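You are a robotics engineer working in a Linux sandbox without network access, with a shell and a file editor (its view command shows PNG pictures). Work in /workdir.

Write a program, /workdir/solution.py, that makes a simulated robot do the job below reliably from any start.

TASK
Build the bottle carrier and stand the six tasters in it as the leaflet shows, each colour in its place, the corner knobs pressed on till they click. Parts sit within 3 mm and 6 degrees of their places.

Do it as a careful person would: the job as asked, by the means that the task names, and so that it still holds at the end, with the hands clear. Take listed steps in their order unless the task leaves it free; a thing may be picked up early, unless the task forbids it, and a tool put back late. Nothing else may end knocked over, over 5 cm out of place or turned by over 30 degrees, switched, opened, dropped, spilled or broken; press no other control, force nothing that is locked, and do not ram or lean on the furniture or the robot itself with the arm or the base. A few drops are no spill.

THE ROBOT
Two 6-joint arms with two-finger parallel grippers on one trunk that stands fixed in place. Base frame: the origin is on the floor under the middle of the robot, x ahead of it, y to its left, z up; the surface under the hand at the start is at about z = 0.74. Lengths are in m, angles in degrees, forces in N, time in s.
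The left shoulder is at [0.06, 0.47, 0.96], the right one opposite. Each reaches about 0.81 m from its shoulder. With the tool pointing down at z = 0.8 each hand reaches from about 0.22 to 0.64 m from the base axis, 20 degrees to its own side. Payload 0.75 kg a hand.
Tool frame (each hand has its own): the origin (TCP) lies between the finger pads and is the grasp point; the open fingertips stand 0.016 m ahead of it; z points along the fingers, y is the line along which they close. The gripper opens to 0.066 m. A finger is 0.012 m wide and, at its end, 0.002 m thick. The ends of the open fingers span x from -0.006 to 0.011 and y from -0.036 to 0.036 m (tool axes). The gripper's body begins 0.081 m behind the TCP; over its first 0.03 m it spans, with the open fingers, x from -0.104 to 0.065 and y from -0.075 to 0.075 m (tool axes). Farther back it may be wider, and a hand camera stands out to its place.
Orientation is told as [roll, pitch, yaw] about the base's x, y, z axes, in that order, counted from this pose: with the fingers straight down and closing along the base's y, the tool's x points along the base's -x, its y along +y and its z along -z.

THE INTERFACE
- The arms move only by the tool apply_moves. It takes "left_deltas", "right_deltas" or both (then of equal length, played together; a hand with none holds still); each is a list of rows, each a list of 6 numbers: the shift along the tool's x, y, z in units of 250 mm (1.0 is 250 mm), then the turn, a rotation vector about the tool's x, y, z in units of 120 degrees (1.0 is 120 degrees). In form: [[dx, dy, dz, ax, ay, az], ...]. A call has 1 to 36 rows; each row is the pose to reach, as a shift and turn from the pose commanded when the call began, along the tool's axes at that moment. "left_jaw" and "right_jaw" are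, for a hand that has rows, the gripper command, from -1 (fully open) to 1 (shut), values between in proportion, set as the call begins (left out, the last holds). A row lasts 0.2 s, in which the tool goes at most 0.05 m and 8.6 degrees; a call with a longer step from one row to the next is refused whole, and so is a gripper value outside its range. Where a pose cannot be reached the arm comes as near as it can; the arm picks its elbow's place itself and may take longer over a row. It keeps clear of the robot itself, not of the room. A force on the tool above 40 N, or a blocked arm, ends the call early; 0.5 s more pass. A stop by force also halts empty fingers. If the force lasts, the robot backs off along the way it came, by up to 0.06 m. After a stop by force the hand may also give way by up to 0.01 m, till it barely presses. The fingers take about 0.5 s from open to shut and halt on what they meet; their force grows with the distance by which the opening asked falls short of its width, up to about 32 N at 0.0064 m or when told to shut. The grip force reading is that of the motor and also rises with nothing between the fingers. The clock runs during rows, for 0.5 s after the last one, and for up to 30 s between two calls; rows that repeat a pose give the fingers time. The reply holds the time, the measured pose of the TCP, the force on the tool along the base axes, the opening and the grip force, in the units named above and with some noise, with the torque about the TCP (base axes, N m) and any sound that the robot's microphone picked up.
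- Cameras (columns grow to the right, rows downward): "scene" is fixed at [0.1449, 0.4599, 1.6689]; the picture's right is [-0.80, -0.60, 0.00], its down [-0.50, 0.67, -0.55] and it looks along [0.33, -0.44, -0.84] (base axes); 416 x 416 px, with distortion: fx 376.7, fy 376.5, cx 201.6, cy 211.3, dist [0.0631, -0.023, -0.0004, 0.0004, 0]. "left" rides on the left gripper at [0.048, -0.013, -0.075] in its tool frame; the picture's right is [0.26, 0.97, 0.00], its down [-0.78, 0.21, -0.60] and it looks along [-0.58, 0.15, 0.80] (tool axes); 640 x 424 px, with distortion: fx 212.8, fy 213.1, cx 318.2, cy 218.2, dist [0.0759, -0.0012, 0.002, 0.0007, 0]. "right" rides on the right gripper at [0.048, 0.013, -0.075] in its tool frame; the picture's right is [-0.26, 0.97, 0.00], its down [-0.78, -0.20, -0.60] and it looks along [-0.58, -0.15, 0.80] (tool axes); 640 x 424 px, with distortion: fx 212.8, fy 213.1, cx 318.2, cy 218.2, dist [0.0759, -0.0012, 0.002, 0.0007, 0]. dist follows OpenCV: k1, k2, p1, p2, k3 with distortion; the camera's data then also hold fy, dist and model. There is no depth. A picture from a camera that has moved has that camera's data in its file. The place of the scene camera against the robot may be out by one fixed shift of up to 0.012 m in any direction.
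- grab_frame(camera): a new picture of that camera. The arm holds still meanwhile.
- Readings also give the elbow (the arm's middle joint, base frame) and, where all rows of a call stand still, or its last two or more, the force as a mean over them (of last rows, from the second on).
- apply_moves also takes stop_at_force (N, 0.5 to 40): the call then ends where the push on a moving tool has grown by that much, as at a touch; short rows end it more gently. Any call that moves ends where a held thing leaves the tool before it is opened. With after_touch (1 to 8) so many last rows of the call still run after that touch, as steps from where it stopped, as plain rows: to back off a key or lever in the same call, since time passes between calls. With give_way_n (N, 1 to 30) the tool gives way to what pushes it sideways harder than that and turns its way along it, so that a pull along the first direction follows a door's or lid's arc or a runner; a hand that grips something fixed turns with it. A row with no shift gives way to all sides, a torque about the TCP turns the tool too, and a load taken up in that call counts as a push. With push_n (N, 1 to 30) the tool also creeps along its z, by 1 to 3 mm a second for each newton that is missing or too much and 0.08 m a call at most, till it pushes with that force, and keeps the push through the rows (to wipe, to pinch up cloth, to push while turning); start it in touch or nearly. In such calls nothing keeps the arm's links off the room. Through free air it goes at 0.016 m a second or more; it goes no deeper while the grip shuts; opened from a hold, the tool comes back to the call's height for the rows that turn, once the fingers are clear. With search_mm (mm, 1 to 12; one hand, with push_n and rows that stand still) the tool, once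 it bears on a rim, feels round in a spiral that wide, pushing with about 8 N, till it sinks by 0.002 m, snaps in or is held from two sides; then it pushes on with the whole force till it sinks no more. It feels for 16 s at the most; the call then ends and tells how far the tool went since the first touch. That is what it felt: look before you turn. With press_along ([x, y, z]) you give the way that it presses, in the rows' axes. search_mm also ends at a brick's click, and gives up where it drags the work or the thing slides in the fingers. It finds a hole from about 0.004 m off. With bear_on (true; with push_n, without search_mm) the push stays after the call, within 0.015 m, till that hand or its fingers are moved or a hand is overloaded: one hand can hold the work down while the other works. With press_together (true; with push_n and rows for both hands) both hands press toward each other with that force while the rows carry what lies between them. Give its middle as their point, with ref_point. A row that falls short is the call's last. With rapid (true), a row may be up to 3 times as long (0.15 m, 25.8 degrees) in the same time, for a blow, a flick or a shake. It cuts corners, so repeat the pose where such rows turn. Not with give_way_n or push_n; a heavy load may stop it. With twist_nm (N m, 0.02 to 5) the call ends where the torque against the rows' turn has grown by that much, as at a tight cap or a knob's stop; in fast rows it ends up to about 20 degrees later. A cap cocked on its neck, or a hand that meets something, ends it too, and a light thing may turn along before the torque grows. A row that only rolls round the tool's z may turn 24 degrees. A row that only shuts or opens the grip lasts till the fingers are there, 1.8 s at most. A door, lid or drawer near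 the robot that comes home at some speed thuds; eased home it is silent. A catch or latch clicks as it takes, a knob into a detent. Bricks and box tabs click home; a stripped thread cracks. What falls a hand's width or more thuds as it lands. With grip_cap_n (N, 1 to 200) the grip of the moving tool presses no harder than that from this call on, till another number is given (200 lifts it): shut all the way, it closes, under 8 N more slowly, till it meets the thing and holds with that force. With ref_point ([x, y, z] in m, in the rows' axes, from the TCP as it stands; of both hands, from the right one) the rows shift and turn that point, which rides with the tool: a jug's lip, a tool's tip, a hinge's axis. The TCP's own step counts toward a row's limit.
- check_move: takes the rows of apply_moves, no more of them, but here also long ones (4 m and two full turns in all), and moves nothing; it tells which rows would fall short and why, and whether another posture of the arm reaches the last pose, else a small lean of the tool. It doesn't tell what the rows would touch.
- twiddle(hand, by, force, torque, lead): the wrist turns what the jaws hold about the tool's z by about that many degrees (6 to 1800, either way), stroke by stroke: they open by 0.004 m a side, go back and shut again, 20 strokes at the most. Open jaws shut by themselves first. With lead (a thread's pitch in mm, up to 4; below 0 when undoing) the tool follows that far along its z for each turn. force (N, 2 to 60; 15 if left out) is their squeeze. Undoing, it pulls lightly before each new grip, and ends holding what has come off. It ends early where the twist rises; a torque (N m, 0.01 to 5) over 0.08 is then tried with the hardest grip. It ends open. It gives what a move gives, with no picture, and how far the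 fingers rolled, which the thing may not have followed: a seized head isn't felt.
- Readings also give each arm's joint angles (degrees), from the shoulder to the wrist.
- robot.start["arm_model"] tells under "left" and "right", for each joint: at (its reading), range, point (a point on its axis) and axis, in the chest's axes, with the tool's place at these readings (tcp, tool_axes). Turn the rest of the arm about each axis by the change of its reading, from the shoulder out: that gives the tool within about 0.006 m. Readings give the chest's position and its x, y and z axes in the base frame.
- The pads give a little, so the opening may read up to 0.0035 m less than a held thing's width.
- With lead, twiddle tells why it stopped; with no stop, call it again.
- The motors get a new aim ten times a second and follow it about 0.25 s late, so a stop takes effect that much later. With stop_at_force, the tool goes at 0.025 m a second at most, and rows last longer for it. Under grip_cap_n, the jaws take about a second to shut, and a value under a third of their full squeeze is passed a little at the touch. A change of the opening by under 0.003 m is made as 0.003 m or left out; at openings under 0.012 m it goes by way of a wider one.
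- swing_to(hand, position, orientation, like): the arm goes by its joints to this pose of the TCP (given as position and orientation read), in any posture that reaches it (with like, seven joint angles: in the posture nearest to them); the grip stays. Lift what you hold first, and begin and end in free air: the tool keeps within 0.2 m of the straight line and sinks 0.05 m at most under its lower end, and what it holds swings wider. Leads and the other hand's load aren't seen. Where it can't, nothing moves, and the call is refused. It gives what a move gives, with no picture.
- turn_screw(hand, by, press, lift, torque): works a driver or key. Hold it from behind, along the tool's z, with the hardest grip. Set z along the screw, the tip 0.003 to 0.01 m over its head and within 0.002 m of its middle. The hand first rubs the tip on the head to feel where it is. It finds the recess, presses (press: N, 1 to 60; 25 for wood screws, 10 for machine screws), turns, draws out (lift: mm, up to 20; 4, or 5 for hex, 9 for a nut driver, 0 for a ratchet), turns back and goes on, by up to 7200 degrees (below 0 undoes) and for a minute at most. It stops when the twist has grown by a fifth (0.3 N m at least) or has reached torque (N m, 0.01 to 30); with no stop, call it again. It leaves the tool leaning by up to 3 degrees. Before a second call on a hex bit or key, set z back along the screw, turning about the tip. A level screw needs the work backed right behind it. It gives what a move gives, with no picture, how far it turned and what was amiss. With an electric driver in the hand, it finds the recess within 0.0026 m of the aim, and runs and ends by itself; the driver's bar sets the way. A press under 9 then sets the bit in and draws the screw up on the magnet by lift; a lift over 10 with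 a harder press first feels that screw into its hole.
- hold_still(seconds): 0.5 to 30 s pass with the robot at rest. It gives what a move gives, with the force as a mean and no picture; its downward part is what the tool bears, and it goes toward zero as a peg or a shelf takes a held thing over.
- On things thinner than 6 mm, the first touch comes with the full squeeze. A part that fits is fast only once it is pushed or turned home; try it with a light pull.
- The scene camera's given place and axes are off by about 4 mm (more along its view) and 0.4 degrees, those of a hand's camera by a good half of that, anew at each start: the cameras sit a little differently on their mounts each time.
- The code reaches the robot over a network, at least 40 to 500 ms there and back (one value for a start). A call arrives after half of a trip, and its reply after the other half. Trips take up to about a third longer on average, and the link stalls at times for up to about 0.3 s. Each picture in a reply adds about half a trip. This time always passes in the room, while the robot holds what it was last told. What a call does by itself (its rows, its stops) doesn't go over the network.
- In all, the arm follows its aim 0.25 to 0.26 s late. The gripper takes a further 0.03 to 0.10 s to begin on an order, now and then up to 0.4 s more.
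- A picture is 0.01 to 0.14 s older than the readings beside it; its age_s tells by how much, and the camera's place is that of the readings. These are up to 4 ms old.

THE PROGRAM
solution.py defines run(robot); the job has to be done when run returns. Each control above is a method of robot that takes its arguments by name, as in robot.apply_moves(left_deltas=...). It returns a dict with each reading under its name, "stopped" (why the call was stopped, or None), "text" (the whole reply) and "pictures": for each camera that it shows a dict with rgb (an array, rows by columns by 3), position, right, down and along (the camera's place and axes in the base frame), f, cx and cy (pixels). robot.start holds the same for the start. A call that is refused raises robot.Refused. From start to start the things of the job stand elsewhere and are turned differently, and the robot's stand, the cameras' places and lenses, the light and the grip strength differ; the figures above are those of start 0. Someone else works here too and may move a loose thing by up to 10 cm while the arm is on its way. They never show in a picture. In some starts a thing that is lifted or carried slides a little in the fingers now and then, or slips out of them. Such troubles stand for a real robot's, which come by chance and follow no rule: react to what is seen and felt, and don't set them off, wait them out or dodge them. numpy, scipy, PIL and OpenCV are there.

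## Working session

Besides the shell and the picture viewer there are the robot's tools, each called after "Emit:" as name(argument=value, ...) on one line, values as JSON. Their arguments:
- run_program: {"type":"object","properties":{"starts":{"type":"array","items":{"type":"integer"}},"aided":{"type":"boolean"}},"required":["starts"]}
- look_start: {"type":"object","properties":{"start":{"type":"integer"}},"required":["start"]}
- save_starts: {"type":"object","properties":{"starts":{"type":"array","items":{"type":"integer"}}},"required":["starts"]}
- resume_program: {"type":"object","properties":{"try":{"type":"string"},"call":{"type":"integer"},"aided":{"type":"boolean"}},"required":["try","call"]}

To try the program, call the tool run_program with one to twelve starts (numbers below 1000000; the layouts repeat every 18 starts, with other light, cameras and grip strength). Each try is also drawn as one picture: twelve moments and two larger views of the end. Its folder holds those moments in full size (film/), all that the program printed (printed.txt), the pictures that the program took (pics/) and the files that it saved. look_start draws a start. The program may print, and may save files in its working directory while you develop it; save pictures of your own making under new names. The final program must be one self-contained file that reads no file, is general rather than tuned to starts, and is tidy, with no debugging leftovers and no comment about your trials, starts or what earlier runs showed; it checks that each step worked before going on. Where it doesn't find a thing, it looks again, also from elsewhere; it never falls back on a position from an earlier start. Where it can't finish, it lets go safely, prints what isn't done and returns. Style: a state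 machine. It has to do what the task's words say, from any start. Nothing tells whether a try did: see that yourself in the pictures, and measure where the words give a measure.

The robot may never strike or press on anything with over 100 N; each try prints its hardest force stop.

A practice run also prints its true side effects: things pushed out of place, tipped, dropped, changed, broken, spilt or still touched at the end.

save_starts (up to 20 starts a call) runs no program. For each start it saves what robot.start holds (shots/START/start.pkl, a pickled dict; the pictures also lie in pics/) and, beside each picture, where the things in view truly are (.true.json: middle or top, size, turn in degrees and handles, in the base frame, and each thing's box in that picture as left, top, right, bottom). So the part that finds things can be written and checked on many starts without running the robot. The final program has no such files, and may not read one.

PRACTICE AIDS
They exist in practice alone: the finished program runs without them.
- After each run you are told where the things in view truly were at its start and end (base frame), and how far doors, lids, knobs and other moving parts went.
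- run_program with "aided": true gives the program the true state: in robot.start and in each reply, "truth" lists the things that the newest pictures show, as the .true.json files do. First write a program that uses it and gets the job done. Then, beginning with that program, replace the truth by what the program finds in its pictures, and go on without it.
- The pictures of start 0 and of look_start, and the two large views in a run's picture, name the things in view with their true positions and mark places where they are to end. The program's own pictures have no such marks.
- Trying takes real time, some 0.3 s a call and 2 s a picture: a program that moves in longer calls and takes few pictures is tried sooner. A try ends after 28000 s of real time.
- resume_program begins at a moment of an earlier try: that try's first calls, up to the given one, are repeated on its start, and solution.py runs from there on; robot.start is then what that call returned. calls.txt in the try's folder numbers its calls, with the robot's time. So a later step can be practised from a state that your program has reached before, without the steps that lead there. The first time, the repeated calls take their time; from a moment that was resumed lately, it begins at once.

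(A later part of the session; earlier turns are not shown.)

```bash
cd /workdir; cat dev/src/10_geometry.py dev/src/20_shapes.py
```

```text
"""Builds the bottle carrier and stands the six tasters in it.

Everything is found with the hand cameras, by fitting the edges of shape models to the pictures.
The carrier's base serves as the gauge on which each arm learns the errors of its own readings.
Poses are 4 x 4 matrices in the base frame; lengths are in m and angles in rad.
"""
from collections import namedtuple
from copy import copy
from functools import cache, cached_property
from itertools import product

import cv2
import numpy as np
from scipy import ndimage
from scipy.optimize import least_squares
from scipy.spatial.transform import Rotation

MM = 1e-3
DEG = np.pi / 180
TABLE = 0.74
X, Y, Z = 0, 1, 2
UP = np.array([0.0, 0.0, 1.0])
CHANCE = np.random.default_rng(0)


class Trouble(Exception):
    """A step did not work out."""


# ---------------------------------------------------------------- poses

def frame(rotation=np.eye(3), position=(0, 0, 0)):
    rotation, position = np.asarray(rotation, float), np.asarray(position, float)
    pose = np.zeros(np.broadcast_shapes(rotation.shape[:-2], position.shape[:-1]) + (4, 4))
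    pose[..., :3, :3], pose[..., :3, 3], pose[..., 3, 3] = rotation, position, 1
    return pose


def shift(x=0, y=0, z=0):
    return frame(position=np.stack(np.broadcast_arrays(x, y, z), -1))


def turn(axis, angle):
    pose = frame(position=np.zeros(np.shape(angle) + (3,)))
    i, j = (axis + 1) % 3, (axis + 2) % 3
    pose[..., i, i] = pose[..., j, j] = np.cos(angle)
    pose[..., j, i], pose[..., i, j] = np.sin(angle), -np.sin(angle)
    return pose


def inverse(pose):
    back = np.swapaxes(pose[..., :3, :3], -1, -2)
    return frame(back, -(back @ pose[..., :3, 3:])[..., 0])


def carry(pose, points):
    """The points, given in the pose's frame, in the outer frame."""
    return points @ np.swapaxes(pose[..., :3, :3], -1, -2) + pose[..., None, :3, 3]


def motion(vector):
    """The pose for a shift and a rotation vector."""
    vector = np.array(vector, float)
    return frame(Rotation.from_rotvec(vector[..., 3:]).as_matrix(), vector[..., :3])


def gap(start, end):
    """Shift and rotation vector from one pose to another, in the axes of the first."""
    step = inverse(start) @ end
    return np.concatenate([step[..., :3, 3], Rotation.from_matrix(step[..., :3, :3]).as_rotvec()], -1)


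def unit(vector):
    return vector / np.maximum(np.linalg.norm(vector, axis=-1, keepdims=True), 1e-12)


def along(axis, position):
    """A pose at the position whose z is the given axis."""
    axis = unit(np.asarray(axis, float))
    first = unit(np.cross(np.eye(3)[np.abs(axis).argmin()], axis))
    return frame(np.column_stack([first, np.cross(axis, first), axis]), position)


def on_table(x, y, yaw=0):
    return shift(x, y, TABLE) @ turn(Z, yaw)


def heading(pose):
    return np.arctan2(pose[1, 0], pose[0, 0])


def upright(pose):
    return pose[Z, Z] > np.cos(10 * DEG)


def distance(first, second):
    return np.linalg.norm(first[..., :3, 3] - second[..., :3, 3], axis=-1)


def spread(shifts, turns):
    """Six standard deviations from mm and degrees, each given as one number or three."""
    return np.r_[np.broadcast_to(shifts, 3) * MM, np.broadcast_to(turns, 3) * DEG]


DOWN = turn(Y, np.pi)


# ---------------------------------------------------------------- shapes

class Shape:
    def play(self, points):
        """How far these points of its edges may truly be from where the shape has them."""
        return np.zeros(len(points))


class Boxes(Shape):
    """A solid made of boxes, each given as (x0, x1, y0, y1, z0, z1) in mm."""

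    def __init__(self, boxes):
        self.low, self.high = np.sort(np.reshape(boxes, (-1, 3, 2)) * MM).transpose(2, 0, 1)
        self.half = self.high.max(0)
        self.radius = np.linalg.norm(np.maximum(-self.low, self.high), axis=1).max()

    @cached_property
    def edges(self):
        points, tangents = [], []
        for low, high, (a, u, v) in ((l, h, e) for l, h in zip(self.low, self.high)
                                     for e in product(range(3), (0, 1), (0, 1))):
            b, c = (a + 1) % 3, (a + 2) % 3
            count = max(1, round((high[a] - low[a]) / (2.5 * MM)))
            share = np.zeros((count, 3))
            share[:, a], share[:, b], share[:, c] = (np.arange(count) + 0.5) / count, u, v
            line = low + share * (high - low)
            probes = [0.2 * MM * (i * np.eye(3)[b] + j * np.eye(3)[c]) for i in (-1, 1) for j in (-1, 1)]
            line = line[sum(self.clearance(line + probe) < 0 for probe in probes) == 1]
            points.append(line)
            tangents.append(np.tile(np.eye(3)[a], (len(line), 1)))
        return np.vstack(points), np.vstack(tangents)

    @property
    def skin(self):
        return self.edges[0][::3]

    def outline(self, eye):
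        """Points and tangents of the edges that may show from the eye."""
        return self.edges

    def hides(self, points, eye):
        way = eye - points
        way = np.where(np.abs(way) < 1e-9, 1e-9, way)[:, None]
        first = (self.low + 0.05 * MM - points[:, None]) / way
        last = (self.high - 0.05 * MM - points[:, None]) / way
        enter, leave = np.minimum(first, last).max(2), np.maximum(first, last).min(2)
        return ((enter < leave) & (leave > 0) & (enter < 1)).any(1)

    def clearance(self, points):
        nearest = np.inf
        for low, high in zip(self.low, self.high):
            out = np.maximum(low - points, points - high)
            nearest = np.minimum(nearest, np.linalg.norm(np.maximum(out, 0), axis=-1) + np.minimum(out.max(-1), 0))
        return nearest


class Lathe(Shape):
    """A solid turned about z, given as (radius, z, whether that ring shows as a line) in mm, bottom first."""

    def __init__(self, rings):
        radii, heights, lines = np.transpose(rings)
        self.radii, self.heights, self.lines = radii * MM, heights * MM, lines > 0
        self.half = np.array([self.radii.max(), self.radii.max(), self.heights[-1]])
        self.radius = np.hypot(self.radii, self.heights).max()

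    @cached_property
    def plain(self):
        """The same solid, showing its silhouette only."""
        return Lathe(np.transpose([self.radii / MM, self.heights / MM, 0 * self.radii]))

    @cached_property
    def skin(self):
        angle, z = np.meshgrid(np.arange(12) * 30 * DEG, np.linspace(self.heights[0], self.heights[-1], 9))
        r = np.interp(z, self.heights, self.radii)
        return np.stack([r * np.cos(angle), r * np.sin(angle), z], -1).reshape(-1, 3)

    def outline(self, eye):
        """Points and tangents of the silhouette and of the rings that may show from the eye."""
        r, z = self.radii, self.heights
        dr, dz = np.diff(r), np.diff(z)
        bearing, away = np.arctan2(eye[1], eye[0]), np.hypot(eye[0], eye[1]) + 1e-9
        limit = (r[:-1] + dr * (eye[2] - z[:-1]) / dz) / away
        points, tangents = [], []
        for i in np.flatnonzero(np.abs(limit) < 1):
            count = max(1, round(np.hypot(dr[i], dz[i]) / (2 * MM)))
            for angle in bearing + np.arccos(limit[i]) * np.array([-1, 1]):
                out = np.array([np.cos(angle), np.sin(angle), 0])
                step = dr[i] * out + dz[i] * UP
                points.append(r[i] * out + z[i] * UP + np.outer((np.arange(count) + 0.5) / count, step))
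                tangents.append(np.tile(unit(step), (count, 1)))
        limit = np.r_[2 * np.sign(eye[2] - z[0]), limit, 2 * np.sign(z[-1] - eye[2])]
        for i in range(len(r)):
            angle = np.linspace(0, 2 * np.pi, round(np.pi * r[i] / MM), endpoint=False)
            if not self.lines[i]:
                facing = np.cos(angle - bearing)
                angle = angle[(facing > limit[i]) != (facing > limit[i + 1])]
            out = np.column_stack([np.cos(angle), np.sin(angle), 0 * angle])
            points.append(r[i] * out + z[i] * UP)
            tangents.append(np.cross(UP, out))
        return np.vstack(points), np.vstack(tangents)

    def hides(self, points, eye):
        way = unit(eye - points)
        middle = -(points * way).sum(1, keepdims=True)
        steps = np.maximum(middle + np.linspace(-self.radius, self.radius, 48), 0)
        return (self.clearance(points[:, None] + steps[..., None] * way[:, None]) < -0.15 * MM).any(1)

    def clearance(self, points):
        z = points[..., 2]
        side = np.hypot(points[..., 0], points[..., 1]) - np.interp(z, self.heights, self.radii)
        end = np.maximum(self.heights[0] - z, z - self.heights[-1])
        return np.hypot(np.maximum(side, 0), np.maximum(end, 0)) + np.minimum(np.maximum(side, end), 0)


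class Group(Shape):
    """Several shapes that move as one, each given with its pose; the others sit loosely in the first."""

    def __init__(self, members):
        self.members = members
        self.skin = np.vstack([carry(pose, shape.skin) for shape, pose in members])

    def outline(self, eye):
        parts = [(shape.outline(carry(inverse(pose), eye[None])[0]), pose) for shape, pose in self.members]
        return (np.vstack([carry(pose, points) for (points, _), pose in parts]),
                np.vstack([tangents @ pose[:3, :3].T for (_, tangents), pose in parts]))

    def hides(self, points, eye):
        return hidden(points, eye, self.members)

    def play(self, points):
        shape, pose = self.members[0]
        return np.where(shape.clearance(carry(inverse(pose), points)) > 0.15 * MM, 0.8 * MM, 0)


def hidden(points, eye, solids):
    """Which of the points one of the solids, each given with its pose, hides from the eye."""
    covered = np.zeros(len(points), bool)
    for shape, pose in solids:
        local, origin = carry(inverse(pose), points), carry(inverse(pose), eye[None])[0]
        passing = np.linalg.norm(np.cross(unit(local - origin), origin), axis=1) < shape.radius
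        covered[passing] |= shape.hides(local[passing], origin)
    return covered


class Wires(Shape):
    """Straight edges, each given by its two ends."""

    def __init__(self, ends):
        self.edges = (np.vstack([np.linspace(a, b, 24) for a, b in ends]),
                      np.repeat(unit(ends[:, 1] - ends[:, 0]), 24, axis=0))

    def outline(self, eye):
        return self.edges

    def hides(self, points, eye):
        return np.zeros(len(points), bool)


def mirrored(*boxes):
    """The boxes in all four quadrants."""
    return [(i * x0, i * x1, j * y0, j * y1, z0, z1)
            for x0, x1, y0, y1, z0, z1 in boxes for i in (-1, 1) for j in (-1, 1)]


def plank(length, thickness, height):
    return -length / 2, length / 2, -thickness / 2, thickness / 2, -height / 2, height / 2


# The origins of base, tray and rack lie on the table under their middles; the parts have theirs in their middle.
FLOOR, POST_TOP = 13.7 * MM, 74 * MM
BASE = Boxes([(-93, 93, -66.5, 66.5, 0, 13.5)] + mirrored(
    (76.35, 90.7, 49.8, 64.2, 13.5, 74), (70.8, 76.35, 57.9, 64.2, 13.5, 74),
    (84.4, 90.7, 44.2, 49.8, 13.5, 74), (70.8, 77, 44.2, 50.5, 13.5, 74), (68, 76.5, 2.2, 6.6, 13.5, 18)))
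POSTS = shift(*np.array(list(product((-80.7, 80.7), (-54.2, 54.2)))).T * MM)
PEG = Lathe([(4, 0, 1), (4, 10, 1)])
SLAT = Boxes([plank(151, 6, 30)])
END_BOARD = Boxes([plank(98, 6, 60)])
LONG_DIVIDER = Boxes([(-76.5, 76.5, -2, 2, -22, 0), (-76.5, -29, -2, 2, 0, 22), (-23.5, 23.5, -2, 2, 0, 22),
                      (29, 76.5, -2, 2, 0, 22)])
SHORT_DIVIDER = Boxes([(-50, 50, -2, 2, 0, 22), (-50, -2.7, -2, 2, -22, 0), (2.7, 50, -2, 2, -22, 0)])
KNOB = Lathe([(13.8, -8, 1), (13.8, 4, 0), (10.4, 8, 1)])
BOTTLE = Lathe([(20, -48, 1), (22, -45, 0), (22, -22, 1), (22, 11, 1), (21, 17, 0), (18, 25, 0), (12.5, 33.4, 0),
                (13.3, 33.5, 1), (13.3, 48, 1)])
TRAY = Boxes([(-124.5, 124.5, -119.5, 119.5, 0, 10)])
RACK = Boxes([(-95, 95, -164, 164, 0, 10)])
SHAPES = {"slat": SLAT, "long divider": LONG_DIVIDER, "short divider": SHORT_DIVIDER, "end board": END_BOARD,
          "knob": KNOB, "red bottle": BOTTLE, "yellow bottle": BOTTLE, "green bottle": BOTTLE,
          "base": BASE, "tray": TRAY, "rack": RACK}
RACKED = [(name, shift(y=36 * MM * (place - 4), z=RACK.half[Z] + SHAPES[name].half[Z])) for place, name in enumerate(
    4 * ["slat"] + ["long divider"] + 2 * ["short divider"] + 2 * ["end board"])]

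# Finger corners as (x, y beyond half the opening, z) in the tool frame; each group is convex.
FINGER = [np.array(corners) * MM for corners in (
    [(x, y, 15.5) for x in (0.8, 8.7) for y in (0.2, 2.3)]
    + [(x, y, z) for x, z in ((-26, -50), (-26, -55), (20, -42)) for y in (6, 25)],
    [(x, y, z) for x, z in ((20, -40), (26, -43), (28, -48), (27, -54), (22, -60), (-20, -55)) for y in (6, 25.5)],
    [(x, y, z) for x, z in ((22, -58), (28, -73), (28, -80), (-20, -80), (-20, -55)) for y in (7, 25)])]
FINGER_EDGES = np.array([[(9.28, 3.36, 14), (15.91, 16.6, -18)], [(-2.14, 0.21, 13.5), (-23.07, 6, -45)]]) * MM
# The middle of the pads, where a thing is held.
PAD = shift(4.3 * MM, 0, 9 * MM)


def shell(back, front, half_width, heights):
    """Points on the underside and the walls of a block, too close together for a bottle's cap to pass between."""
    xs, ys = (np.linspace(a, b, int((b - a) / 21) + 2) for a, b in ((back, front), (-half_width, half_width)))
    return [(x, y, z) for x, y, z in product(xs, ys, heights)
            if z == heights[0] or x in (back, front) or abs(y) == half_width]


@cache
def hand_points(opening):
    """Points all over the hand, in the tool frame."""
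    sections = ((15.5, 0.8, 8.7, 2.3), (8, -3, 9.5, 5), (0, -6, 10, 8), (-10, -13, 14, 13), (-20, -19, 17, 18),
                (-32, -23, 21, 23), (-44, -27, 27, 28), (-58, -31, 31, 28))
    fingers = [(x, side * (opening / 2 / MM + y), z) for z, back, front, thick in sections for side in (-1, 1)
               for x in np.linspace(back, front, 3) for y in (thick / 4, thick)]
    rail, camera = shell(-43, 39, 82, (-67, -92, -115)), shell(44, 64, 38, (-68, -92, -115))
    motor, wrist = shell(-125, -63, 29, (-90, -118, -146, -175)), shell(-30, 30, 30, (-145, -175, -205, -235))
    return np.array(fingers + rail + camera + motor + wrist) * MM
```

```bash
cd /workdir; cat dev/src/30_vision.py dev/src/40_arm.py
```

```text
# ---------------------------------------------------------------- pictures and shape fitting

Fit = namedtuple("Fit", "pose score count information")
BINS = 12
# Hues, and the saturation from which each of them counts as the colour of a bottle.
VIVID = (5, 12, 16, 20, 33, 36, 41, 47, 55, 70, 160, 170), (0.22, 0.45, 0.55, 1, 1, 0.55, 0.42, 0.33, 0.26, 0.2, 0.16, 1)


def table_grid(step, heights, left=0.66):
    """Points at these heights over the part of the table that the arms can work on, indexed by x, y and height."""
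    axes = np.arange(0.16, 0.80, step), np.arange(-0.56, left, step), TABLE + np.atleast_1d(heights)
    return np.stack(np.meshgrid(*axes, indexing="ij"), -1)


class Shot:
    """A picture of a hand camera, with the arm's joints and opening at that moment."""

    def __init__(self, arm, picture, joints):
        self.arm, self.joints, self.opening = arm, joints, arm.opening
        self.rgb = picture["rgb"]
        self.size = np.array(self.rgb.shape[1::-1])
        self.focal = np.array([picture["f"], picture.get("fy", picture["f"])])
        self.centre = np.array([picture["cx"], picture["cy"]]) - 0.45
        self.lens = np.array(picture.get("dist", np.zeros(5)), float)

    @property
    def pose(self):
        return self.arm.camera(self.joints)

    @property
    def tool(self):
        return self.arm.tool(self.joints)

    @cached_property
    def light(self):
        return (self.rgb.astype(np.float32) / 255) ** 2.2

    @cached_property
    def free(self):
        """Where the fingers don't cover the picture."""
        covered = np.zeros(self.rgb.shape[:2], np.uint8)
        for corners, side in product(FINGER, (-1, 1)):
            corners = (corners + [0, self.opening / 2, 0]) * [1, side, 1]
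            points = np.linspace(corners[:, None], corners[None], 5).reshape(-1, 3)
            points = carry(inverse(self.arm.mount), points)
            hull = cv2.convexHull(self.project(points[points[:, 2] > 5 * MM]).astype(np.float32))
            cv2.fillConvexPoly(covered, np.round(hull).astype(np.int32), 1)
        return cv2.dilate(covered, np.ones((11, 11), np.uint8)) == 0

    @cached_property
    def colours(self):
        """Masks of the colours that matter, judged against the table's grey."""
        rgb = cv2.GaussianBlur(self.rgb.astype(np.float32), (0, 0), 0.7) + 1
        seen, shown = self.sample(rgb, table_grid(0.01, 0))
        grey = seen[shown & (seen.min(-1) > 0.8 * seen.max(-1)) & (seen.max(-1) > 100)]
        white = np.median(grey, axis=0) if len(grey) > 40 else np.full(3, 190)
        hue, saturation, value = cv2.split(cv2.cvtColor(rgb / white.astype(np.float32), cv2.COLOR_RGB2HSV))
        hue = np.where(hue > 330, hue - 360, hue)
        vivid = (value > 0.3) & (saturation > np.interp(hue, *VIVID))
        return {"vivid": vivid, "red": vivid & (hue < 20), "yellow": vivid & (hue > 33) & (hue < 47),
                "green": vivid & (hue > 85),
                "base": (hue > 18) & (hue < 35) & (saturation > 0.24) & (saturation < 0.7) & (value > 0.62),
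                "wood": (hue > 30) & (hue < 65) & (saturation > 0.1) & (value > 0.6) & ~vivid,
                "dark": np.clip((0.85 - value) / 0.35, 0, 1) * (saturation * value < 0.3) * ~vivid,
                "table": (saturation < np.interp(value, (0.8, 1.05), (0.13, 0.06))) & (value > 0.55)}

    def only(self, colour):
        """The same picture with nothing left in it but the mask of one colour."""
        plain = copy(self)
        plain.light = cv2.GaussianBlur(self.colours[colour].astype(np.float32), (0, 0), 1.5)[..., None].repeat(3, 2)
        return plain

    def project(self, points):
        """Pixels of points given in the camera's frame."""
        depth = np.maximum(points[..., 2], MM)
        x, y = np.clip(points[..., 0] / depth, -6, 6), np.clip(points[..., 1] / depth, -6, 6)
        k1, k2, p1, p2, k3 = self.lens
        r = np.minimum(x * x + y * y, 6)
        scale = 1 + r * (k1 + r * (k2 + r * k3))
        return np.stack([x * scale + 2 * p1 * x * y + p2 * (r + 2 * x * x),
                         y * scale + 2 * p2 * x * y + p1 * (r + 2 * y * y)], -1) * self.focal + self.centre

    def shows(self, pixels, border=4):
        inside = ((pixels > border) & (pixels < self.size - 1 - border)).all(-1)
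        return inside & self.at(self.free, pixels)

    def at(self, image, pixels):
        index = np.clip(np.rint(pixels).astype(int), 0, self.size - 1)
        return image[index[..., 1], index[..., 0]]

    def sample(self, image, points):
        """The image's values at points of the room, and whether the picture shows those points."""
        pixels = self.project(carry(inverse(self.pose), points))
        return self.at(image, pixels), self.shows(pixels)

    def contour(self, shape, pose, others=()):
        """The shape's visible edge points, with their pixels and normals in the picture."""
        local = inverse(self.pose) @ pose
        eye = inverse(local)[:3, 3]
        points, tangents = shape.outline(eye)
        pixels = self.project(carry(local, points))
        step = self.project(carry(local, points + 0.1 * MM * tangents)) - pixels
        keep = np.flatnonzero(self.shows(pixels) & (np.linalg.norm(step, axis=1) > 0.02))
        keep = keep[~shape.hides(points[keep], eye)]
        keep = keep[~hidden(carry(pose, points[keep]), self.pose[:3, 3], others)]
        return points[keep], pixels[keep], unit(step[keep])[:, ::-1] * [-1, 1]

    def edges_near(self, pixels, normals, reach):
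        """How far along its normal the likeliest edge lies from each pixel, and how clear it is (0 to 1)."""
        steps = np.arange(-reach - 1, reach + 1.01, 0.5)
        profile = 0
        for aside in (-1.5, 0, 1.5):
            grid = (pixels + aside * normals[:, ::-1] * [-1, 1])[:, None] + steps[:, None] * normals[:, None]
            profile = profile + cv2.remap(self.light, grid.astype(np.float32), None, cv2.INTER_CUBIC,
                                          borderMode=cv2.BORDER_REPLICATE) / 3
        slope = np.linalg.norm(profile[:, 2:] - profile[:, :-2], axis=2)
        slope *= 9 / (profile.mean((1, 2))[:, None] + 0.02) ** 0.55
        before, middle, after = slope[:, :-2], slope[:, 1:-1], slope[:, 2:]
        steps = steps[2:-2]
        merit = np.minimum(middle, 1.5) * np.exp(-0.5 * (steps / (0.6 * reach)) ** 2)
        merit *= (middle >= before) & (middle > after)
        best = np.arange(len(pixels)), merit.argmax(1)
        fine = 0.25 * (before - after)[best] / np.minimum((before - 2 * middle + after)[best], -1e-6)
        return steps[best[1]] + np.clip(fine, -0.5, 0.5), np.minimum(middle[best], 1) * (merit[best] > 0)

    def edge_maps(self):
        """For each direction of the normal, how much nearer each pixel is to such an edge than its surroundings."""
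        image = self.rgb.astype(np.float32)
        dx, dy = cv2.Sobel(image, -1, 1, 0) / 4, cv2.Sobel(image, -1, 0, 1) / 4
        xx, xy, yy = (dx * dx).sum(2), (dx * dy).sum(2), (dy * dy).sum(2)
        size, angle = np.sqrt(xx + yy), 0.5 * np.arctan2(2 * xy, xx - yy)
        strength = size / (size + 20) * self.free
        maps = [cv2.GaussianBlur((strength * np.cos(angle - k * np.pi / BINS) ** 12).astype(np.float32), (0, 0), 1.2)
                for k in range(BINS)]
        return np.array([image - 0.6 * cv2.blur(image, (21, 21)) for image in maps])


def share(shots, colour, points, unless=None):
    """For each point, in what share of the pictures that show it it has the colour; few pictures count for less."""
    total, count = 0, 0.5
    for shot in shots:
        pixels = shot.project(carry(inverse(shot.pose), points))
        shown = shot.shows(pixels) & ~shot.at(shot.colours[unless], pixels) if unless else shot.shows(pixels)
        total, count = total + shot.at(shot.colours[colour], pixels) * shown, count + shown
    return total / count


def fit(shape, pose, shots, doubt, reaches=(4, 3, 2, 2), others=(), expected=None):
    """Moves the shape till its edges lie on those in the pictures.

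    doubt tells how far, in its own axes, the shape may be from the expected pose.
    """
    expected = pose if expected is None else expected
    probes = motion(np.vstack([np.zeros(6), 1e-5 * np.eye(6)]))
    cameras = [inverse(shot.pose) for shot in shots]
    for reach in reaches:
        views = []
        for shot, camera in zip(shots, cameras):
            points, pixels, normals = shot.contour(shape, pose, others)
            if len(points):
                offsets, clarity = shot.edges_near(pixels, normals, reach)
                views.append((shot, camera, points, normals, pixels + offsets[:, None] * normals, clarity))
        if not views:
            return Fit(pose, 0.0, 0, np.zeros((6, 6)))
        clarity = np.concatenate([view[-1] for view in views])
        play = np.concatenate([shape.play(points) * shot.focal[0] / carry(camera @ pose, points)[:, Z]
                               for shot, camera, points, *_ in views])
        scatter = np.hypot(0.22 * reach, play)
        for _ in range(3):
            misses = np.hstack([((shot.project(carry(camera @ pose @ probes, points)) - goals) * normals).sum(-1)
                                for shot, camera, points, normals, goals, _ in views])
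            slopes = (misses[1:] - misses[0]) / 1e-5
            weighted = slopes * clarity * 0.44 ** 2 / (scatter ** 2 + misses[0] ** 2)
            information = weighted @ slopes.T
            pull = weighted @ misses[0] + gap(expected, pose) / doubt ** 2
            pose = pose @ motion(-np.linalg.solve(information + np.diag(doubt ** -2), pull))
    return Fit(pose, (clarity * (np.abs(misses[0]) < np.hypot(0.9, play))).mean(), len(clarity), information)


def search(shape, pose, shots, axes, others=(), best=3):
    """The likeliest poses on a grid about this one; axes maps each axis of a motion to its trial values."""
    grid = np.zeros([len(values) for values in axes.values()] + [6])
    for axis, values in zip(axes, np.meshgrid(*axes.values(), indexing="ij")):
        grid[..., axis] = values
    poses = pose @ motion(grid.reshape(-1, 6))
    merit = np.zeros(len(poses))
    for shot in shots:
        points, _, normals = shot.contour(shape, pose, others)
        every = max(1, len(points) // 200)
        points, normals = points[::every], normals[::every]
        bins = np.rint(np.arctan2(normals[:, 1], normals[:, 0]) / np.pi * BINS).astype(int) % BINS
        pixels = shot.project(carry(inverse(shot.pose) @ poses, points))
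        index = np.clip(np.rint(pixels).astype(int), 0, shot.size - 1)
        merit += every * (shot.edge_maps()[bins, index[..., 1], index[..., 0]] * shot.shows(pixels)).sum(1)
    peaks = np.flatnonzero(merit >= ndimage.maximum_filter(merit.reshape(grid.shape[:-1]), 3).ravel())
    return poses[peaks[np.argsort(-merit[peaks])[:best]]]


def span(limit, step):
    count = round(limit / step)
    return np.arange(-count, count + 1) * step


def merit_of(found):
    return found.score * found.count / (found.count + 30)


def best_of(fits):
    return max(fits, key=merit_of)


def clearest(shots, shape, pose, count):
    """The pictures that show the most of the shape."""
    def seen(shot):
        return shot.sample(shot.free, carry(pose, shape.skin))[1].mean() ** 2 / distance(shot.pose, pose)
    return sorted(shots, key=seen)[-count:]


# ---------------------------------------------------------------- the arms

UPPER_ARM, FOREARM, HAND, BEND = np.hypot(0.3, 0.06), 0.3, 0.1997, np.arctan2(0.06, 0.3)
# The joints' ranges: those that plans keep to, and those that no move may leave.
PLANNED = np.array([[-120, -70, 27, -150, 14, -168], [120, 65, 160, 150, 120, 168]]) * DEG
POSSIBLE = np.array([[-170, -100, 14, -172, 4, -174], [170, 70, 172, 172, 125, 174]]) * DEG
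STIFFNESS = np.array([87, 258, 240, 45, 94, 17])
OPEN, REACH, OVERHEAD = 0.066, 0.598, TABLE + 0.135
# How far joint offsets, the shoulder's place and the camera's seat may be from what the readings assume.
ERROR_DOUBT = np.r_[np.array([0.7, 0.5, 0.5, 2.5, 2.5, 2.5]) * DEG, np.array([8, 3, 3]) * MM, spread(2.5, 0.25)]


class Arm:
    """One arm: its kinematics, the errors of its readings, and moves that allow for sag and friction."""

    def __init__(self, robot, side):
        self.robot, self.side = robot, side
        self.sign = 1 if side == "left" else -1
        self.shoulder = np.array([0.06, 0.47 * self.sign, 0.96])
        self.seat = shift(47.7 * MM, -12.6 * MM * self.sign, -75.1 * MM) \
            @ turn(Z, (90.04 - 14.82 * self.sign) * DEG) @ turn(X, -36.62 * DEG)
        self.parking = shift(0.24, self.shoulder[Y], 1.04) @ DOWN
        self.errors = np.zeros(15)
        self.sag_error, self.lag_error = np.zeros((2, 6))
        self.camera_offsets = []
        self.aim, self.load, self.clicked = None, [], False
        self.note(robot.start)

    # ---- kinematics

    def forward(self, joints):
        waist, shoulder, elbow, twist, pitch, roll = np.moveaxis(joints, -1, 0)
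        return (shift(*self.shoulder) @ turn(Z, waist) @ turn(Y, shoulder + BEND) @ shift(z=UPPER_ARM)
                @ turn(Y, elbow - BEND) @ shift(z=FOREARM) @ turn(Z, twist) @ turn(Y, pitch) @ turn(Z, roll)
                @ shift(z=HAND))

    def backward(self, pose):
        x, y, z = np.moveaxis(pose[..., :3, 3] - HAND * pose[..., :3, 2] - self.shoulder, -1, 0)
        bend = np.arccos(np.clip((x * x + y * y + z * z - UPPER_ARM ** 2 - FOREARM ** 2)
                                 / (2 * UPPER_ARM * FOREARM), -1, 1))
        waist = np.arctan2(y, x)
        lean = np.arctan2(np.hypot(x, y), z) - np.arctan2(FOREARM * np.sin(bend), UPPER_ARM + FOREARM * np.cos(bend))
        rest = inverse(turn(Z, waist) @ turn(Y, lean + bend)) @ pose
        return np.stack([waist, lean - BEND, bend + BEND, np.arctan2(rest[..., 1, 2], rest[..., 0, 2]),
                         np.arccos(np.clip(rest[..., 2, 2], -1, 1)), np.arctan2(rest[..., 2, 1], -rest[..., 2, 0])], -1)

    def tool(self, joints=None):
        """Where the tool truly is at these joint readings."""
        return shift(*self.errors[6:9]) @ self.forward((self.joints if joints is None else joints) + self.errors[:6])

    @property
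    def mount(self):
        return self.seat @ motion(self.errors[9:])

    def camera(self, joints):
        return self.tool(joints) @ self.mount

    def solve(self, pose):
        """The joint readings at which the tool is truly at the pose."""
        return self.backward(shift(*-self.errors[6:9]) @ pose) - self.errors[:6]

    def leeway(self, pose, limits=PLANNED):
        """How far the joints stay from their limits at the pose; below 0 it is out of reach."""
        joints = self.solve(pose)
        return np.minimum(joints - limits[0], limits[1] - joints).min(-1)

    def stretch(self, pose):
        """The way from the shoulder to the wrist at the pose."""
        return pose[..., :3, 3] - HAND * pose[..., :3, 2] - self.shoulder - self.errors[6:9]

    def raised(self, pose, heights):
        """The pose lifted by the heights, and drawn in where the arm is too short for that."""
        poses = shift(z=heights) @ pose
        way = self.stretch(poses)
        most = np.maximum(REACH, np.linalg.norm(self.stretch(pose), axis=-1)) ** 2 - way[..., Z] ** 2
        keep = np.minimum(np.sqrt(np.maximum(most, 0)) / np.hypot(way[..., X], way[..., Y]), 1)
        return shift((keep - 1) * way[..., X], (keep - 1) * way[..., Y]) @ poses

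    def viewpoint(self, point, away, yaw, lean=0, sway=0):
        """A tool pose above everything that points at the point; no farther away or more aslant than it has to be."""
        outward = np.arctan2(*(point - self.shoulder)[1::-1])
        roll = np.clip((yaw - outward + np.pi) % (2 * np.pi) - np.pi, -150 * DEG, 150 * DEG)
        leans, aways = (grid.ravel() for grid in np.meshgrid(np.linspace(lean, 60 * DEG, 25), away + np.arange(12) / 100))
        poses = (shift(*point) @ turn(Z, outward) @ turn(Y, -leans) @ turn(X, sway) @ turn(Z, roll) @ DOWN
                 @ shift(z=-aways))
        able = (self.leeway(poses) > 3 * DEG) & (carry(poses, self.points)[..., Z].min(-1) > OVERHEAD - 0.01)
        return poses[able.argmax()] if able.any() else None

    def sag(self, joints):
        """How far the joints hang beyond their aim, and how far friction lets them trail it."""
        reach = UPPER_ARM * np.sin(joints[1] + BEND) + FOREARM * np.sin(joints[1] + joints[2])
        lever = (turn(Y, joints[1] + joints[2]) @ turn(Z, joints[3]) @ turn(Y, joints[4]))[0, 2]
        return (np.array([0, 2.3 * reach, 0.4, 0, 0.37 * lever, 0]) * DEG + self.sag_error,
                np.array([0.24, 1.5 * reach, 0.33, 0.1, 0.1, 0.27]) * DEG + self.lag_error)

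    # ---- readings and pictures

    def listen(self, reply):
        sounds = [line for line in reply.get("text", "").splitlines() if line.startswith("heard")]
        self.clicked |= any("snap" in sound or "click" in sound for sound in sounds)
        return reply

    def note(self, reply):
        self.reply = self.listen(reply)
        turned = Rotation.from_euler("xyz", reply[self.side + "_orientation"], degrees=True).as_matrix()
        self.read = frame(turned, reply[self.side + "_position"]) @ DOWN
        self.joints = self.backward(self.read)
        self.opening = reply[self.side + "_gripper_width"]

    def picture(self):
        picture = self.listen(self.robot.grab_frame(camera=self.side))["pictures"][self.side]
        axes = Rotation.from_matrix(np.transpose([picture["right"], picture["down"], picture["along"]]))
        read = frame(axes.as_matrix(), picture["position"]) @ inverse(self.seat)
        self.camera_offsets.append(self.read[:3, 3] - read[:3, 3])
        return Shot(self, picture, self.backward(shift(*np.median(self.camera_offsets, axis=0)) @ read))

    # ---- moves

    def swing(self, joints):
        """Goes to the joints in one sweep, which also tells the motors' aim again."""
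        self.aim = joints - self.sag(joints)[0]
        pose = self.forward(self.aim)
        angles = Rotation.from_matrix((pose @ DOWN)[:3, :3]).as_euler("xyz", degrees=True)
        posture = np.insert(joints / DEG * [-self.sign, 1, 1, -self.sign, 1, -self.sign], 2, 0)
        self.note(self.robot.swing_to(hand=self.side, position=pose[:3, 3].tolist(),
                                      orientation=angles.tolist(), like=posture.tolist()))

    def send(self, aims, **options):
        """Gives the motors these aims, one row or more for each."""
        path = np.array([self.aim, *aims])
        while True:
            steps = gap(self.forward(path[:-1]), self.forward(path[1:])) / spread(48, 8.3)
            long = np.flatnonzero(np.linalg.norm(steps.reshape(-1, 2, 3), axis=2).max(1) > 1)
            if not len(long):
                break
            path = np.insert(path, long + 1, (path[long] + path[long + 1]) / 2, axis=0)
        for first in range(1, len(path), 36):
            part = path[first:first + 36]
            rows = gap(self.forward(self.aim), self.forward(part)) / spread(250, 120)
            self.note(self.robot.apply_moves(**{self.side + "_deltas": rows.tolist()}, **options))
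            self.aim = part[-1]
            short = np.abs(gap(self.forward(self.aim + self.sag(self.aim)[0]), self.read) / spread(35, 9)).max() > 1
            if self.reply["stopped"] or short:
                self.aim = self.joints
                raise Trouble(f"the {self.side} arm didn't get there: {self.reply['stopped'] or 'it fell short'}")

    def follow(self, path, learn=True, **options):
        """Goes through the joint readings of the path, then centres the aims in the friction band."""
        aims, last, way = [], self.joints, np.zeros(6)
        for joints in path:
            moving = np.abs(joints - last) > 0.02 * DEG
            way, last = np.where(moving, np.sign(joints - last), way), np.where(moving, joints, last)
            sag, lag = self.sag(joints)
            aims.append(np.where(way, joints - sag + way * lag, self.aim))
        self.send(aims + 2 * aims[-1:] + [aims[-1] - way * lag], **options)
        if learn:
            miss = np.clip(self.joints - path[-1], -0.5 * DEG, 0.5 * DEG)
            self.sag_error += 0.15 * miss * np.abs(way)
            self.lag_error -= 0.07 * miss * way

    def line(self, goal, pace=0.02, **options):
        """Moves the tool straight to the goal, by pace in each row."""
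        start = self.tool()
        step = gap(start, goal)
        count = int(max(np.linalg.norm(step[:3]), np.linalg.norm(step[3:]) * 0.2) / pace) + 1
        poses = start @ motion(np.outer(np.arange(1, count + 1) / count, step))
        if self.leeway(poses, POSSIBLE).min() < 0:
            raise Trouble(f"the {self.side} arm can't reach along the line")
        self.follow(self.solve(poses), **options)

    def settle(self, goal, tolerance):
        """Moves straight to the goal, and again while the pads are farther from it than the tolerance."""
        for _ in range(4):
            self.line(goal, pace=0.012)
            miss = distance(self.tool() @ PAD, goal @ PAD)
            if miss > 9 * MM:
                raise Trouble(f"something is in the {self.side} hand's way")
            if miss < tolerance:
                return

    @property
    def points(self):
        """Points all over the hand and what it holds, in the tool frame."""
        return np.vstack([hand_points(OPEN), *self.load])

    def way_up(self, pose, pace=0.025):
        """Joint readings that take the hand from the pose to above everything."""
        height = max(OVERHEAD - carry(pose, self.points)[:, Z].min(), 0)
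        return self.solve(self.raised(pose, np.linspace(0, height, int(height / pace) + 2)))

    def travel(self, goal):
        """Goes up, over everything and down to the goal."""
        up, down = self.way_up(self.tool()), self.way_up(goal)[::-1]
        count = int(np.abs((down[0] - up[-1]) * [2, 2, 1.6, 1, 1, 0.9]).max() / (6 * DEG)) + 3
        across = up[-1] + np.outer(0.5 - 0.5 * np.cos(np.linspace(0, np.pi, count)), down[0] - up[-1])[1:-1]
        for _ in range(3):
            lowest = carry(self.tool(across), self.points)[..., Z].min(-1)
            across[:, 1] -= np.maximum(OVERHEAD - lowest, 0) / 0.5
        self.follow(np.vstack([up[1:], across, down]))

    def jaws(self, opening, **options):
        """Opens the fingers to a width or, with 0, grips; returns the opening reached."""
        command = {self.side + "_deltas": [[0] * 6] * 3, self.side + "_jaw": float(1 - 2 * min(opening / OPEN, 1))}
        self.note(self.robot.apply_moves(**command, **options))
        return self.opening

    def crossing(self, entry, point):
        """How the joints' errors show at a point of the tool, once the shoulder has dipped it to the entry's height.

        Returns the joints at the entry pose, how the point rises with each, and its six errors for each.
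        """
        target = self.solve(entry)
        slopes = gap(self.tool(target) @ point, self.tool(target + 1e-4 * np.eye(6)) @ point) / 1e-4
        rise = slopes[:, :3] @ (entry @ point)[Z, :3]
        return target, rise, slopes - np.outer(rise / rise[1], slopes[1])

    def poised(self, entry, point, tolerance):
        target, _, slopes = self.crossing(entry, point)
        return np.linalg.norm((self.joints - target) @ slopes / tolerance) < 1

    def take_aim(self, entry, point, tolerance, lift):
        """Poises the tool over the entry pose, so that a dip of the shoulder alone takes the point through it.

        Only the waist turns smoothly; the other joints move in small jumps, so they are drawn back and set anew
        till they happen to stop well. tolerance is the error allowed in each of the point's six axes.
        """
        target, rise, slopes = self.crossing(entry, point)
        slopes, joint_axes = slopes / tolerance, np.eye(6)
        above = target + joint_axes[1] * lift / rise[1]
        if np.abs(self.joints - above).max() > 0.6 * DEG:
            self.follow([above + joint_axes[1] * 4 * MM / rise[1], above])
        for count in range(12):
            miss = (self.joints - target) @ slopes
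            if np.linalg.norm(miss) < 1 + count / 24:
                return
            cures = []
            for joint in (0, 2, 3, 4, 5):
                free = sorted({0, joint})
                step = np.linalg.lstsq(slopes[free].T, -miss, rcond=None)[0] @ joint_axes[free]
                cures.append((np.linalg.norm(miss + step @ slopes) + 0.45 * (joint > 0), joint, step))
            _, joint, step = min(cures, key=lambda cure: cure[0])
            back = joint_axes[joint] * np.sign(rise[joint]) * CHANCE.uniform(0.7, 1.3) * DEG * (joint > 0)
            self.follow([self.joints + step + back, self.joints + step])

    def dip(self, depth, point):
        """Lowers a point of the tool by the shoulder alone."""
        rise = self.crossing(self.tool(), point)[1][1]
        self.follow(self.joints - np.outer(np.linspace(0, depth, 6)[1:] / rise, np.eye(6)[1]), learn=False)

    def press(self, joints, force, point):
        """Has a point of the tool, which bears on something at these joints, push with a force given in the base frame."""
        places = (self.tool(joints + 1e-4 * np.vstack([np.zeros(6), np.eye(6)])) @ point)[:, :3, 3]
        torques = (places[1:] - places[0]) @ force / 1e-4
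        sag, lag = self.sag(joints)
        aim = joints - sag + torques / STIFFNESS + np.clip(torques / STIFFNESS, -lag, lag)
        self.send([*np.linspace(self.aim, aim, 5)[1:], aim])
```

```bash
cd /workdir; cat dev/src/50_calibration.py dev/src/60_finding.py
```

```text
# ---------------------------------------------------------------- calibration

Sighting = namedtuple("Sighting", "arm joints seen weight spot")


def weight_of(information, floor):
    """The matrix that turns an error of a fitted pose into standard deviations."""
    return np.linalg.cholesky(np.linalg.inv(np.linalg.inv(information + np.eye(6)) + np.diag(floor ** 2))).T


class Calibration:
    """Estimates the errors of both arms from the fingers and the base as their cameras see them."""

    def __init__(self, arms):
        self.arms, self.fingers, self.sightings, self.spots = arms, {}, [], []

    def see_fingers(self, shots):
        """Finds the fingers in the mean of some pictures, where they stand out against a blurred room."""
        mean = copy(shots[0])
        mean.light, mean.free = np.mean([shot.light for shot in shots], axis=0), np.ones(mean.rgb.shape[:2], bool)
        edges = FINGER_EDGES + [0, mean.opening / 2, 0]
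        shape = Wires(np.vstack([edges, edges * [1, -1, 1]]))
        found = best_of(fit(shape, mean.tool @ shift(x, y), [mean], spread(5, 0.4), (12, 8, 5, 3, 2, 2))
                        for x, y in product(span(4 * MM, 4 * MM), repeat=2))
        if found.score < 0.6:
            raise Trouble(f"the {mean.arm.side} camera doesn't show its fingers clearly")
        mount = inverse(found.pose) @ mean.pose
        self.fingers[mean.arm] = mount, weight_of(found.information, spread(0.15, 0.05))
        mean.arm.errors[9:] = gap(mean.arm.seat, mount)

    def new_spot(self, pose):
        """From now on the base stands near this pose."""
        self.spots.append([pose[0, 3], pose[1, 3], heading(pose)])

    @property
    def base(self):
        return on_table(*self.spots[-1])

    def see_base(self, shot, found):
        pose = min((found.pose, found.pose @ turn(Z, np.pi)), key=lambda p: np.abs(gap(self.base, p)[5]))
        flip = np.kron(np.eye(2), (inverse(pose) @ found.pose)[:3, :3])
        self.sightings.append(Sighting(shot.arm, shot.joints, inverse(shot.pose) @ pose,
                                       weight_of(flip @ found.information @ flip, spread(0.35, 0.15)),
                                       len(self.spots) - 1))

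    def update(self):
        """Solves for the errors and for where the base stood; drops sightings that don't agree with the rest."""
        start = np.r_[np.ravel([arm.errors for arm in self.arms]), np.ravel(self.spots)]
        scale = np.r_[ERROR_DOUBT, ERROR_DOUBT, np.tile([5 * MM, 5 * MM, DEG], len(self.spots))]
        misses = self.misses(least_squares(self.misses, start, x_scale=scale, loss="soft_l1", f_scale=1.5).x)
        worst = np.linalg.norm(misses[:6 * len(self.sightings)].reshape(-1, 6), axis=1)
        if worst.max(initial=0) > 12:
            del self.sightings[worst.argmax()]
            self.update()

    def misses(self, values):
        for arm, errors in zip(self.arms, values[:30].reshape(2, 15)):
            arm.errors = errors.copy()
        self.spots = values[30:].reshape(-1, 3).tolist()
        rows = np.zeros((len(self.sightings), 6))
        for arm in self.arms:
            own = [i for i, sighting in enumerate(self.sightings) if sighting.arm is arm]
            if own:
                joints, seen, weight, spot = map(np.array, zip(*(self.sightings[i][1:] for i in own)))
                errors = gap(arm.camera(joints) @ seen, on_table(*np.array(self.spots)[spot].T))
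                rows[own] = (weight @ errors[..., None])[..., 0]
        fingers = [weight @ gap(inverse(mount), inverse(arm.mount)) for arm, (mount, weight) in self.fingers.items()]
        return np.r_[rows.ravel(), np.ravel(fingers), values[:30] / np.tile(ERROR_DOUBT, 2)]



# ---------------------------------------------------------------- finding things

FLAT = spread((20, 20, 1), (0.3, 0.3, 5))
ROUND = spread(10, (25, 25, 0.01))


def peaks(merit, size, count):
    """Indices of the highest local maxima."""
    tops = np.argwhere(merit >= ndimage.maximum_filter(merit, size))
    return tops[np.argsort(-merit[tuple(tops.T)])[:count]]


def slab_guesses(shots, slab, colours, count=3, others=()):
    """Poses at which a patch of the slab's size and colours lies on the table, apart from the other things."""
    step, half = 5 * MM, slab.high[0]
    grid = table_grid(step, half[2])[:, :, 0]
    inner = np.minimum(sum(share(shots, colour, grid) for colour in colours), 1)
    for shape, pose in others:
        inner[shape.clearance(carry(inverse(pose), grid)) < 0.02] = 0
    table = share(shots, "table", grid)
    x, y = np.meshgrid(span(0.22, step), span(0.22, step), indexing="ij")
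    yaws, merit = np.arange(0, np.pi, 5 * DEG), []
    for yaw in yaws:
        out = np.maximum(np.abs(x * np.cos(yaw) + y * np.sin(yaw)) - half[0],
                         np.abs(y * np.cos(yaw) - x * np.sin(yaw)) - half[1])
        inside, around = (cv2.filter2D(image, -1, mask / mask.sum(), borderType=cv2.BORDER_CONSTANT)
                          for image, mask in ((inner, out < 0), (table, (out > 0) & (out < 0.025))))
        merit.append(inside * np.sqrt(np.maximum(around, 0)))
    return [on_table(*grid[i, j, :2], yaws[k]) for k, i, j in peaks(np.array(merit), (9, 11, 11), count)]


def fit_base_loosely(shot, guesses=()):
    """The base in one picture of a camera whose pose may be off by some degrees.

    The best fits so far are jolted and fitted anew, to get them off edges that are only nearly right.
    """
    doubt, eye, mask = spread(20, 5), shot.pose[:3, 3], shot.only("base")
    guesses = [*guesses, *(guess @ turn(Z, angle) for guess in slab_guesses([shot], BASE, ("base",))
                           for angle in span(25 * DEG, 25 * DEG))]
    fits = [fit(BASE, fit(BASE, guess, [mask], doubt, (16, 10, 6)).pose, [shot], doubt, (8, 5, 3, 2))
            for guess in guesses]
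    for count in range(90):
        fits.sort(key=merit_of, reverse=True)
        if fits[0].score > 0.82 and fits[0].count > 200 and count > 8:
            break
        pose, jolt = fits[min(CHANCE.geometric(0.5), len(fits)) - 1].pose, CHANCE.normal(size=7) * CHANCE.uniform(0.3, 1.5)
        pose = shift(*0.05 * jolt[6] * (pose[:3, 3] - eye)) @ pose @ motion(jolt[:6] * spread(3, 2.5))
        fits.append(fit(BASE, pose, [shot], doubt, (10, 6, 4, 2, 2)))
    return best_of(fits)


def find_base(shots):
    """Where the base stands, roughly; None unless one picture shows it clearly or two agree on it."""
    for guess in slab_guesses(shots, BASE, ("base",)):
        headings = []
        for shot in clearest(shots, BASE, guess, 3)[::-1]:
            found = fit_base_loosely(shot)
            if found.score > 0.7 and found.count > 150 and distance(found.pose, guess) < 0.09 and upright(found.pose):
                if found.score > 0.82 or any(abs(np.sin(heading(found.pose) - other)) < 0.1 for other in headings):
                    return on_table(*guess[:2, 3], heading(found.pose))
                headings.append(heading(found.pose))
    return None


def find_rack(shots, rack):
    """The rack, given as one shape with the boards in it."""
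    fits = []
    for guess, half_turns in product(slab_guesses(shots, RACK, ("wood", "base", "dark"), 2), (0, 1)):
        guess = guess @ turn(Z, half_turns * np.pi)
        views = clearest(shots, rack, guess, 4)
        axes = {X: span(16 * MM, 4 * MM), Y: span(24 * MM, 2 * MM), 5: span(4.5 * DEG, 1.5 * DEG)}
        fits.append(fit(rack, search(rack, guess, views, axes)[0], views, FLAT))
    return best_of(fits)


def find_tray(shots, others):
    guesses = [guess @ turn(Z, angle) for guess in slab_guesses(shots, TRAY, ("wood", "vivid"), 3, others)
               for angle in (0, np.pi / 2)]
    return best_of(fit(TRAY, guess, clearest(shots, TRAY, guess, 8), FLAT, (14, 10, 7, 5, 3, 2)) for guess in guesses)


def table_outline(shots):
    """The corners of the table top, as far as the arms can work on it."""
    grid = table_grid(4 * MM, 0)[:, :, 0]
    grey = ndimage.binary_opening(share(shots, "table", grid, unless="vivid") > 0.5, np.ones((3, 3)))
    labels, _ = ndimage.label(grey)
    large = np.bincount(labels.ravel())[labels] > 150
    return cv2.convexHull(grid[grey & large][:, :2].astype(np.float32))[:, 0].astype(float)


def inside(outline, points):
    """How far within the convex outline the points lie."""
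    inward = unit(np.roll(outline, -1, 0) - outline)[:, ::-1] * [-1, 1]
    return (points[..., :2] @ inward.T - (outline * inward).sum(1)).min(-1)


def rings(*sizes):
    """Points on circles about z, each given as (radius, z) in mm."""
    return np.array([(r * np.cos(a), r * np.sin(a), z) for r, z in sizes for a in np.arange(6) * 60 * DEG]) * MM


def axes_at(*slopes, step):
    """Directions all round, at these angles from straight up; all in degrees."""
    return [(turn(Z, yaw * DEG) @ turn(Y, slope * DEG))[:3, 2]
            for slope in slopes for yaw in range(0, 360 if slope % 180 else 1, step)]


def fit_bottle(guess, shots, others=()):
    """A bottle near the guess; a lying one is tried both ways round."""
    views = clearest(shots, BOTTLE, guess, 7)
    masks = [shot.only("vivid") for shot in views]
    rough = [fit(BOTTLE.plain, guess @ turn(X, flip), masks, ROUND, (10, 6, 4), others).pose
             for flip in ((0,) if upright(guess) else (0, np.pi))]
    return best_of(fit(BOTTLE, pose @ shift(z=slip), views, ROUND, (4, 3, 2), others)
                   for pose, slip in product(rough, span(4 * MM, 4 * MM)))


def colour_of(pose, shots):
    """The name of the bottle at this pose, by its colour; None if little of it is vivid at all."""
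    points = carry(pose, rings((12, -10), (12, 5), (6, 40)))
    colour = max(("red", "yellow", "green"), key=lambda colour: share(shots, colour, points).mean())
    return f"{colour} bottle" if share(shots, "vivid", points).mean() > 0.5 else None


def find_bottles(shots, others, count):
    """Fits of the likeliest bottles that are not among the other things."""
    step = 6 * MM
    grid = table_grid(step, np.arange(0, 0.125, step), 0.3)
    evidence = share(shots, "vivid", grid) ** 2
    core = rings((15, -30), (15, -15), (15, 0), (15, 14), (7, 28), (7, 42))
    shell = rings((30, -25), (30, 5), (22, 42), (8, -55), (8, 57))
    found, taken, others = [], list(others), list(others)
    for _ in range(count + 3):
        if len(found) == count:
            break
        for shape, pose in taken:
            evidence[shape.clearance(carry(inverse(pose), grid)) < step] = 0
        smooth = ndimage.uniform_filter(evidence, 3)
        middles, trials = grid[smooth >= 0.75 * smooth.max()], []
        for axis in axes_at(0, 68, 90, 102, step=15):
            within, around = (ndimage.map_coordinates(
                evidence, ((middles[:, None] + carry(along(axis, 0 * UP), points) - grid[0, 0, 0]) / step).T,
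                order=1).mean(0) for points in (core, shell))
            merit = within - 0.6 * around
            trials.append((merit.max(), along(axis, middles[merit.argmax()])))
        guess = max(trials, key=lambda trial: trial[0])[1]
        bottle = fit_bottle(guess, shots, others)
        taken = [(BOTTLE, guess), (BOTTLE, bottle.pose)]
        if bottle.score > 0.45 and colour_of(bottle.pose, shots):
            found.append(bottle)
            others.append((BOTTLE, bottle.pose))
    return found


def open_views(shots, shape, pose, others, count):
    """The clearest of the pictures in which none of the other things hides the shape's middle."""
    views = [shot for shot in shots if not hidden(pose[None, :3, 3], shot.pose[:3, 3], others)[0]]
    return clearest(views or shots, shape, pose, count)


def hover(shape, pose, others):
    """How far the shape is from touching the table or one of the other things."""
    points = carry(pose, shape.skin)
    return min([points[:, 2].min() - TABLE]
               + [other.clearance(carry(inverse(place), points)).min() for other, place in others])


def fit_knob(middle, shots, others):
    """A knob near this point, however it lies."""
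    near = [(shape, pose) for shape, pose in others if shape.clearance(carry(inverse(pose), middle[None])) < 0.04]
    views = open_views(shots, KNOB, frame(position=middle), [other for other in others if other[0] is not TRAY], 6)
    masks = [shot.only("dark") for shot in views]
    middle = fit(KNOB.plain, frame(position=middle), masks, spread(10, 0.01), (10, 6)).pose[:3, 3]

    def merit(found):
        return found.score + 0.04 * found.pose[2, 2] - 40 * abs(hover(KNOB, found.pose, near))

    rough = [fit(KNOB.plain, along(axis, middle), masks, spread(10, (4, 4, 0.01)), (6, 4))
             for axis in axes_at(0, 35, 90, step=30)]
    rough = sorted((fit(KNOB, found.pose, views, ROUND, (4, 3)) for found in rough), key=merit)
    return max((fit(KNOB, found.pose @ turn(X, flip), views, ROUND, (3, 2, 2), near)
                for found in rough[-3:] for flip in (0, np.pi)), key=merit)


def find_knobs(shots, others, outline, count):
    """Fits of the likeliest knobs that are not among the other things."""
    grid = table_grid(3 * MM, np.arange(8, 24, 5) * MM, 0.3)
    dark = share(shots, "dark", grid, unless="vivid")
    merit = ndimage.uniform_filter(dark, (7, 7, 1)) - 0.8 * ndimage.uniform_filter(dark, (17, 17, 1))
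    merit[inside(outline, grid) < 0] = 0
    found = []
    for middle in grid[tuple(peaks(merit, 7, count + 8).T)]:
        known = others + [(KNOB, knob.pose) for knob in found]
        if len(found) < count and all(shape.clearance(carry(inverse(pose), middle[None]))[0] > 3 * MM
                                      for shape, pose in known if shape is not TRAY):
            knob = fit_knob(middle, shots, others)
            if knob.score > 0.5:
                found.append(knob)
    return found


def refit(shape, pose, shots, doubt, others=(), enough=0.7):
    """A thing that should be near the pose; it is sought a little farther where it doesn't show clearly there."""
    found = fit(shape, pose, shots, doubt, (5, 3, 2, 2), others)
    if found.score < enough:
        axes = {X: span(10 * MM, MM), Y: span(10 * MM, MM), 5: span(min(1.5 * doubt[5], 6 * DEG), DEG)}
        found = best_of([found] + [fit(shape, guess, shots, doubt, others=others)
                                   for guess in search(shape, pose, shots, axes, others)])
    return found


def between_pads(pose):
    """The nearest pose, in the tool frame, in which a thing's middle plane is that of the fingers."""
    return shift(pose[X, 3], 0, pose[Z, 3]) @ turn(Y, np.arctan2(-pose[X, Z], -pose[Z, Z])) @ DOWN


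def fit_held(shape, in_hand, shot, others, margin):
    """The held thing, in the tool frame. It counts as having slid or pivoted where that fits better by the margin."""
    pads = shot.tool @ PAD
    held = Group([(shape, inverse(PAD) @ between_pads(in_hand))])
    doubt = spread((3, 0.15, 5), (0.3, 6, 0.15)) if isinstance(shape, Boxes) else spread((3, 0.4, 5), (2, 6, 0.01))
    still = fit(held, pads, [shot], np.minimum(doubt, spread(0.1, 0.05)), (2,), others)
    rough = sorted((fit(held, shift(z=-slide) @ pads @ turn(Y, pivot), [shot], doubt, (4,), others, pads)
                    for slide, pivot in product((0, 5 * MM, 10 * MM), span(15 * DEG, 3 * DEG))), key=merit_of)
    moved = best_of(fit(held, found.pose, [shot], doubt, (3, 2, 2), others, pads) for found in rough[-6:])
    if moved.score < still.score + margin:
        return still._replace(pose=in_hand)
    return moved._replace(pose=inverse(shot.tool) @ moved.pose @ held.members[0][1])
```

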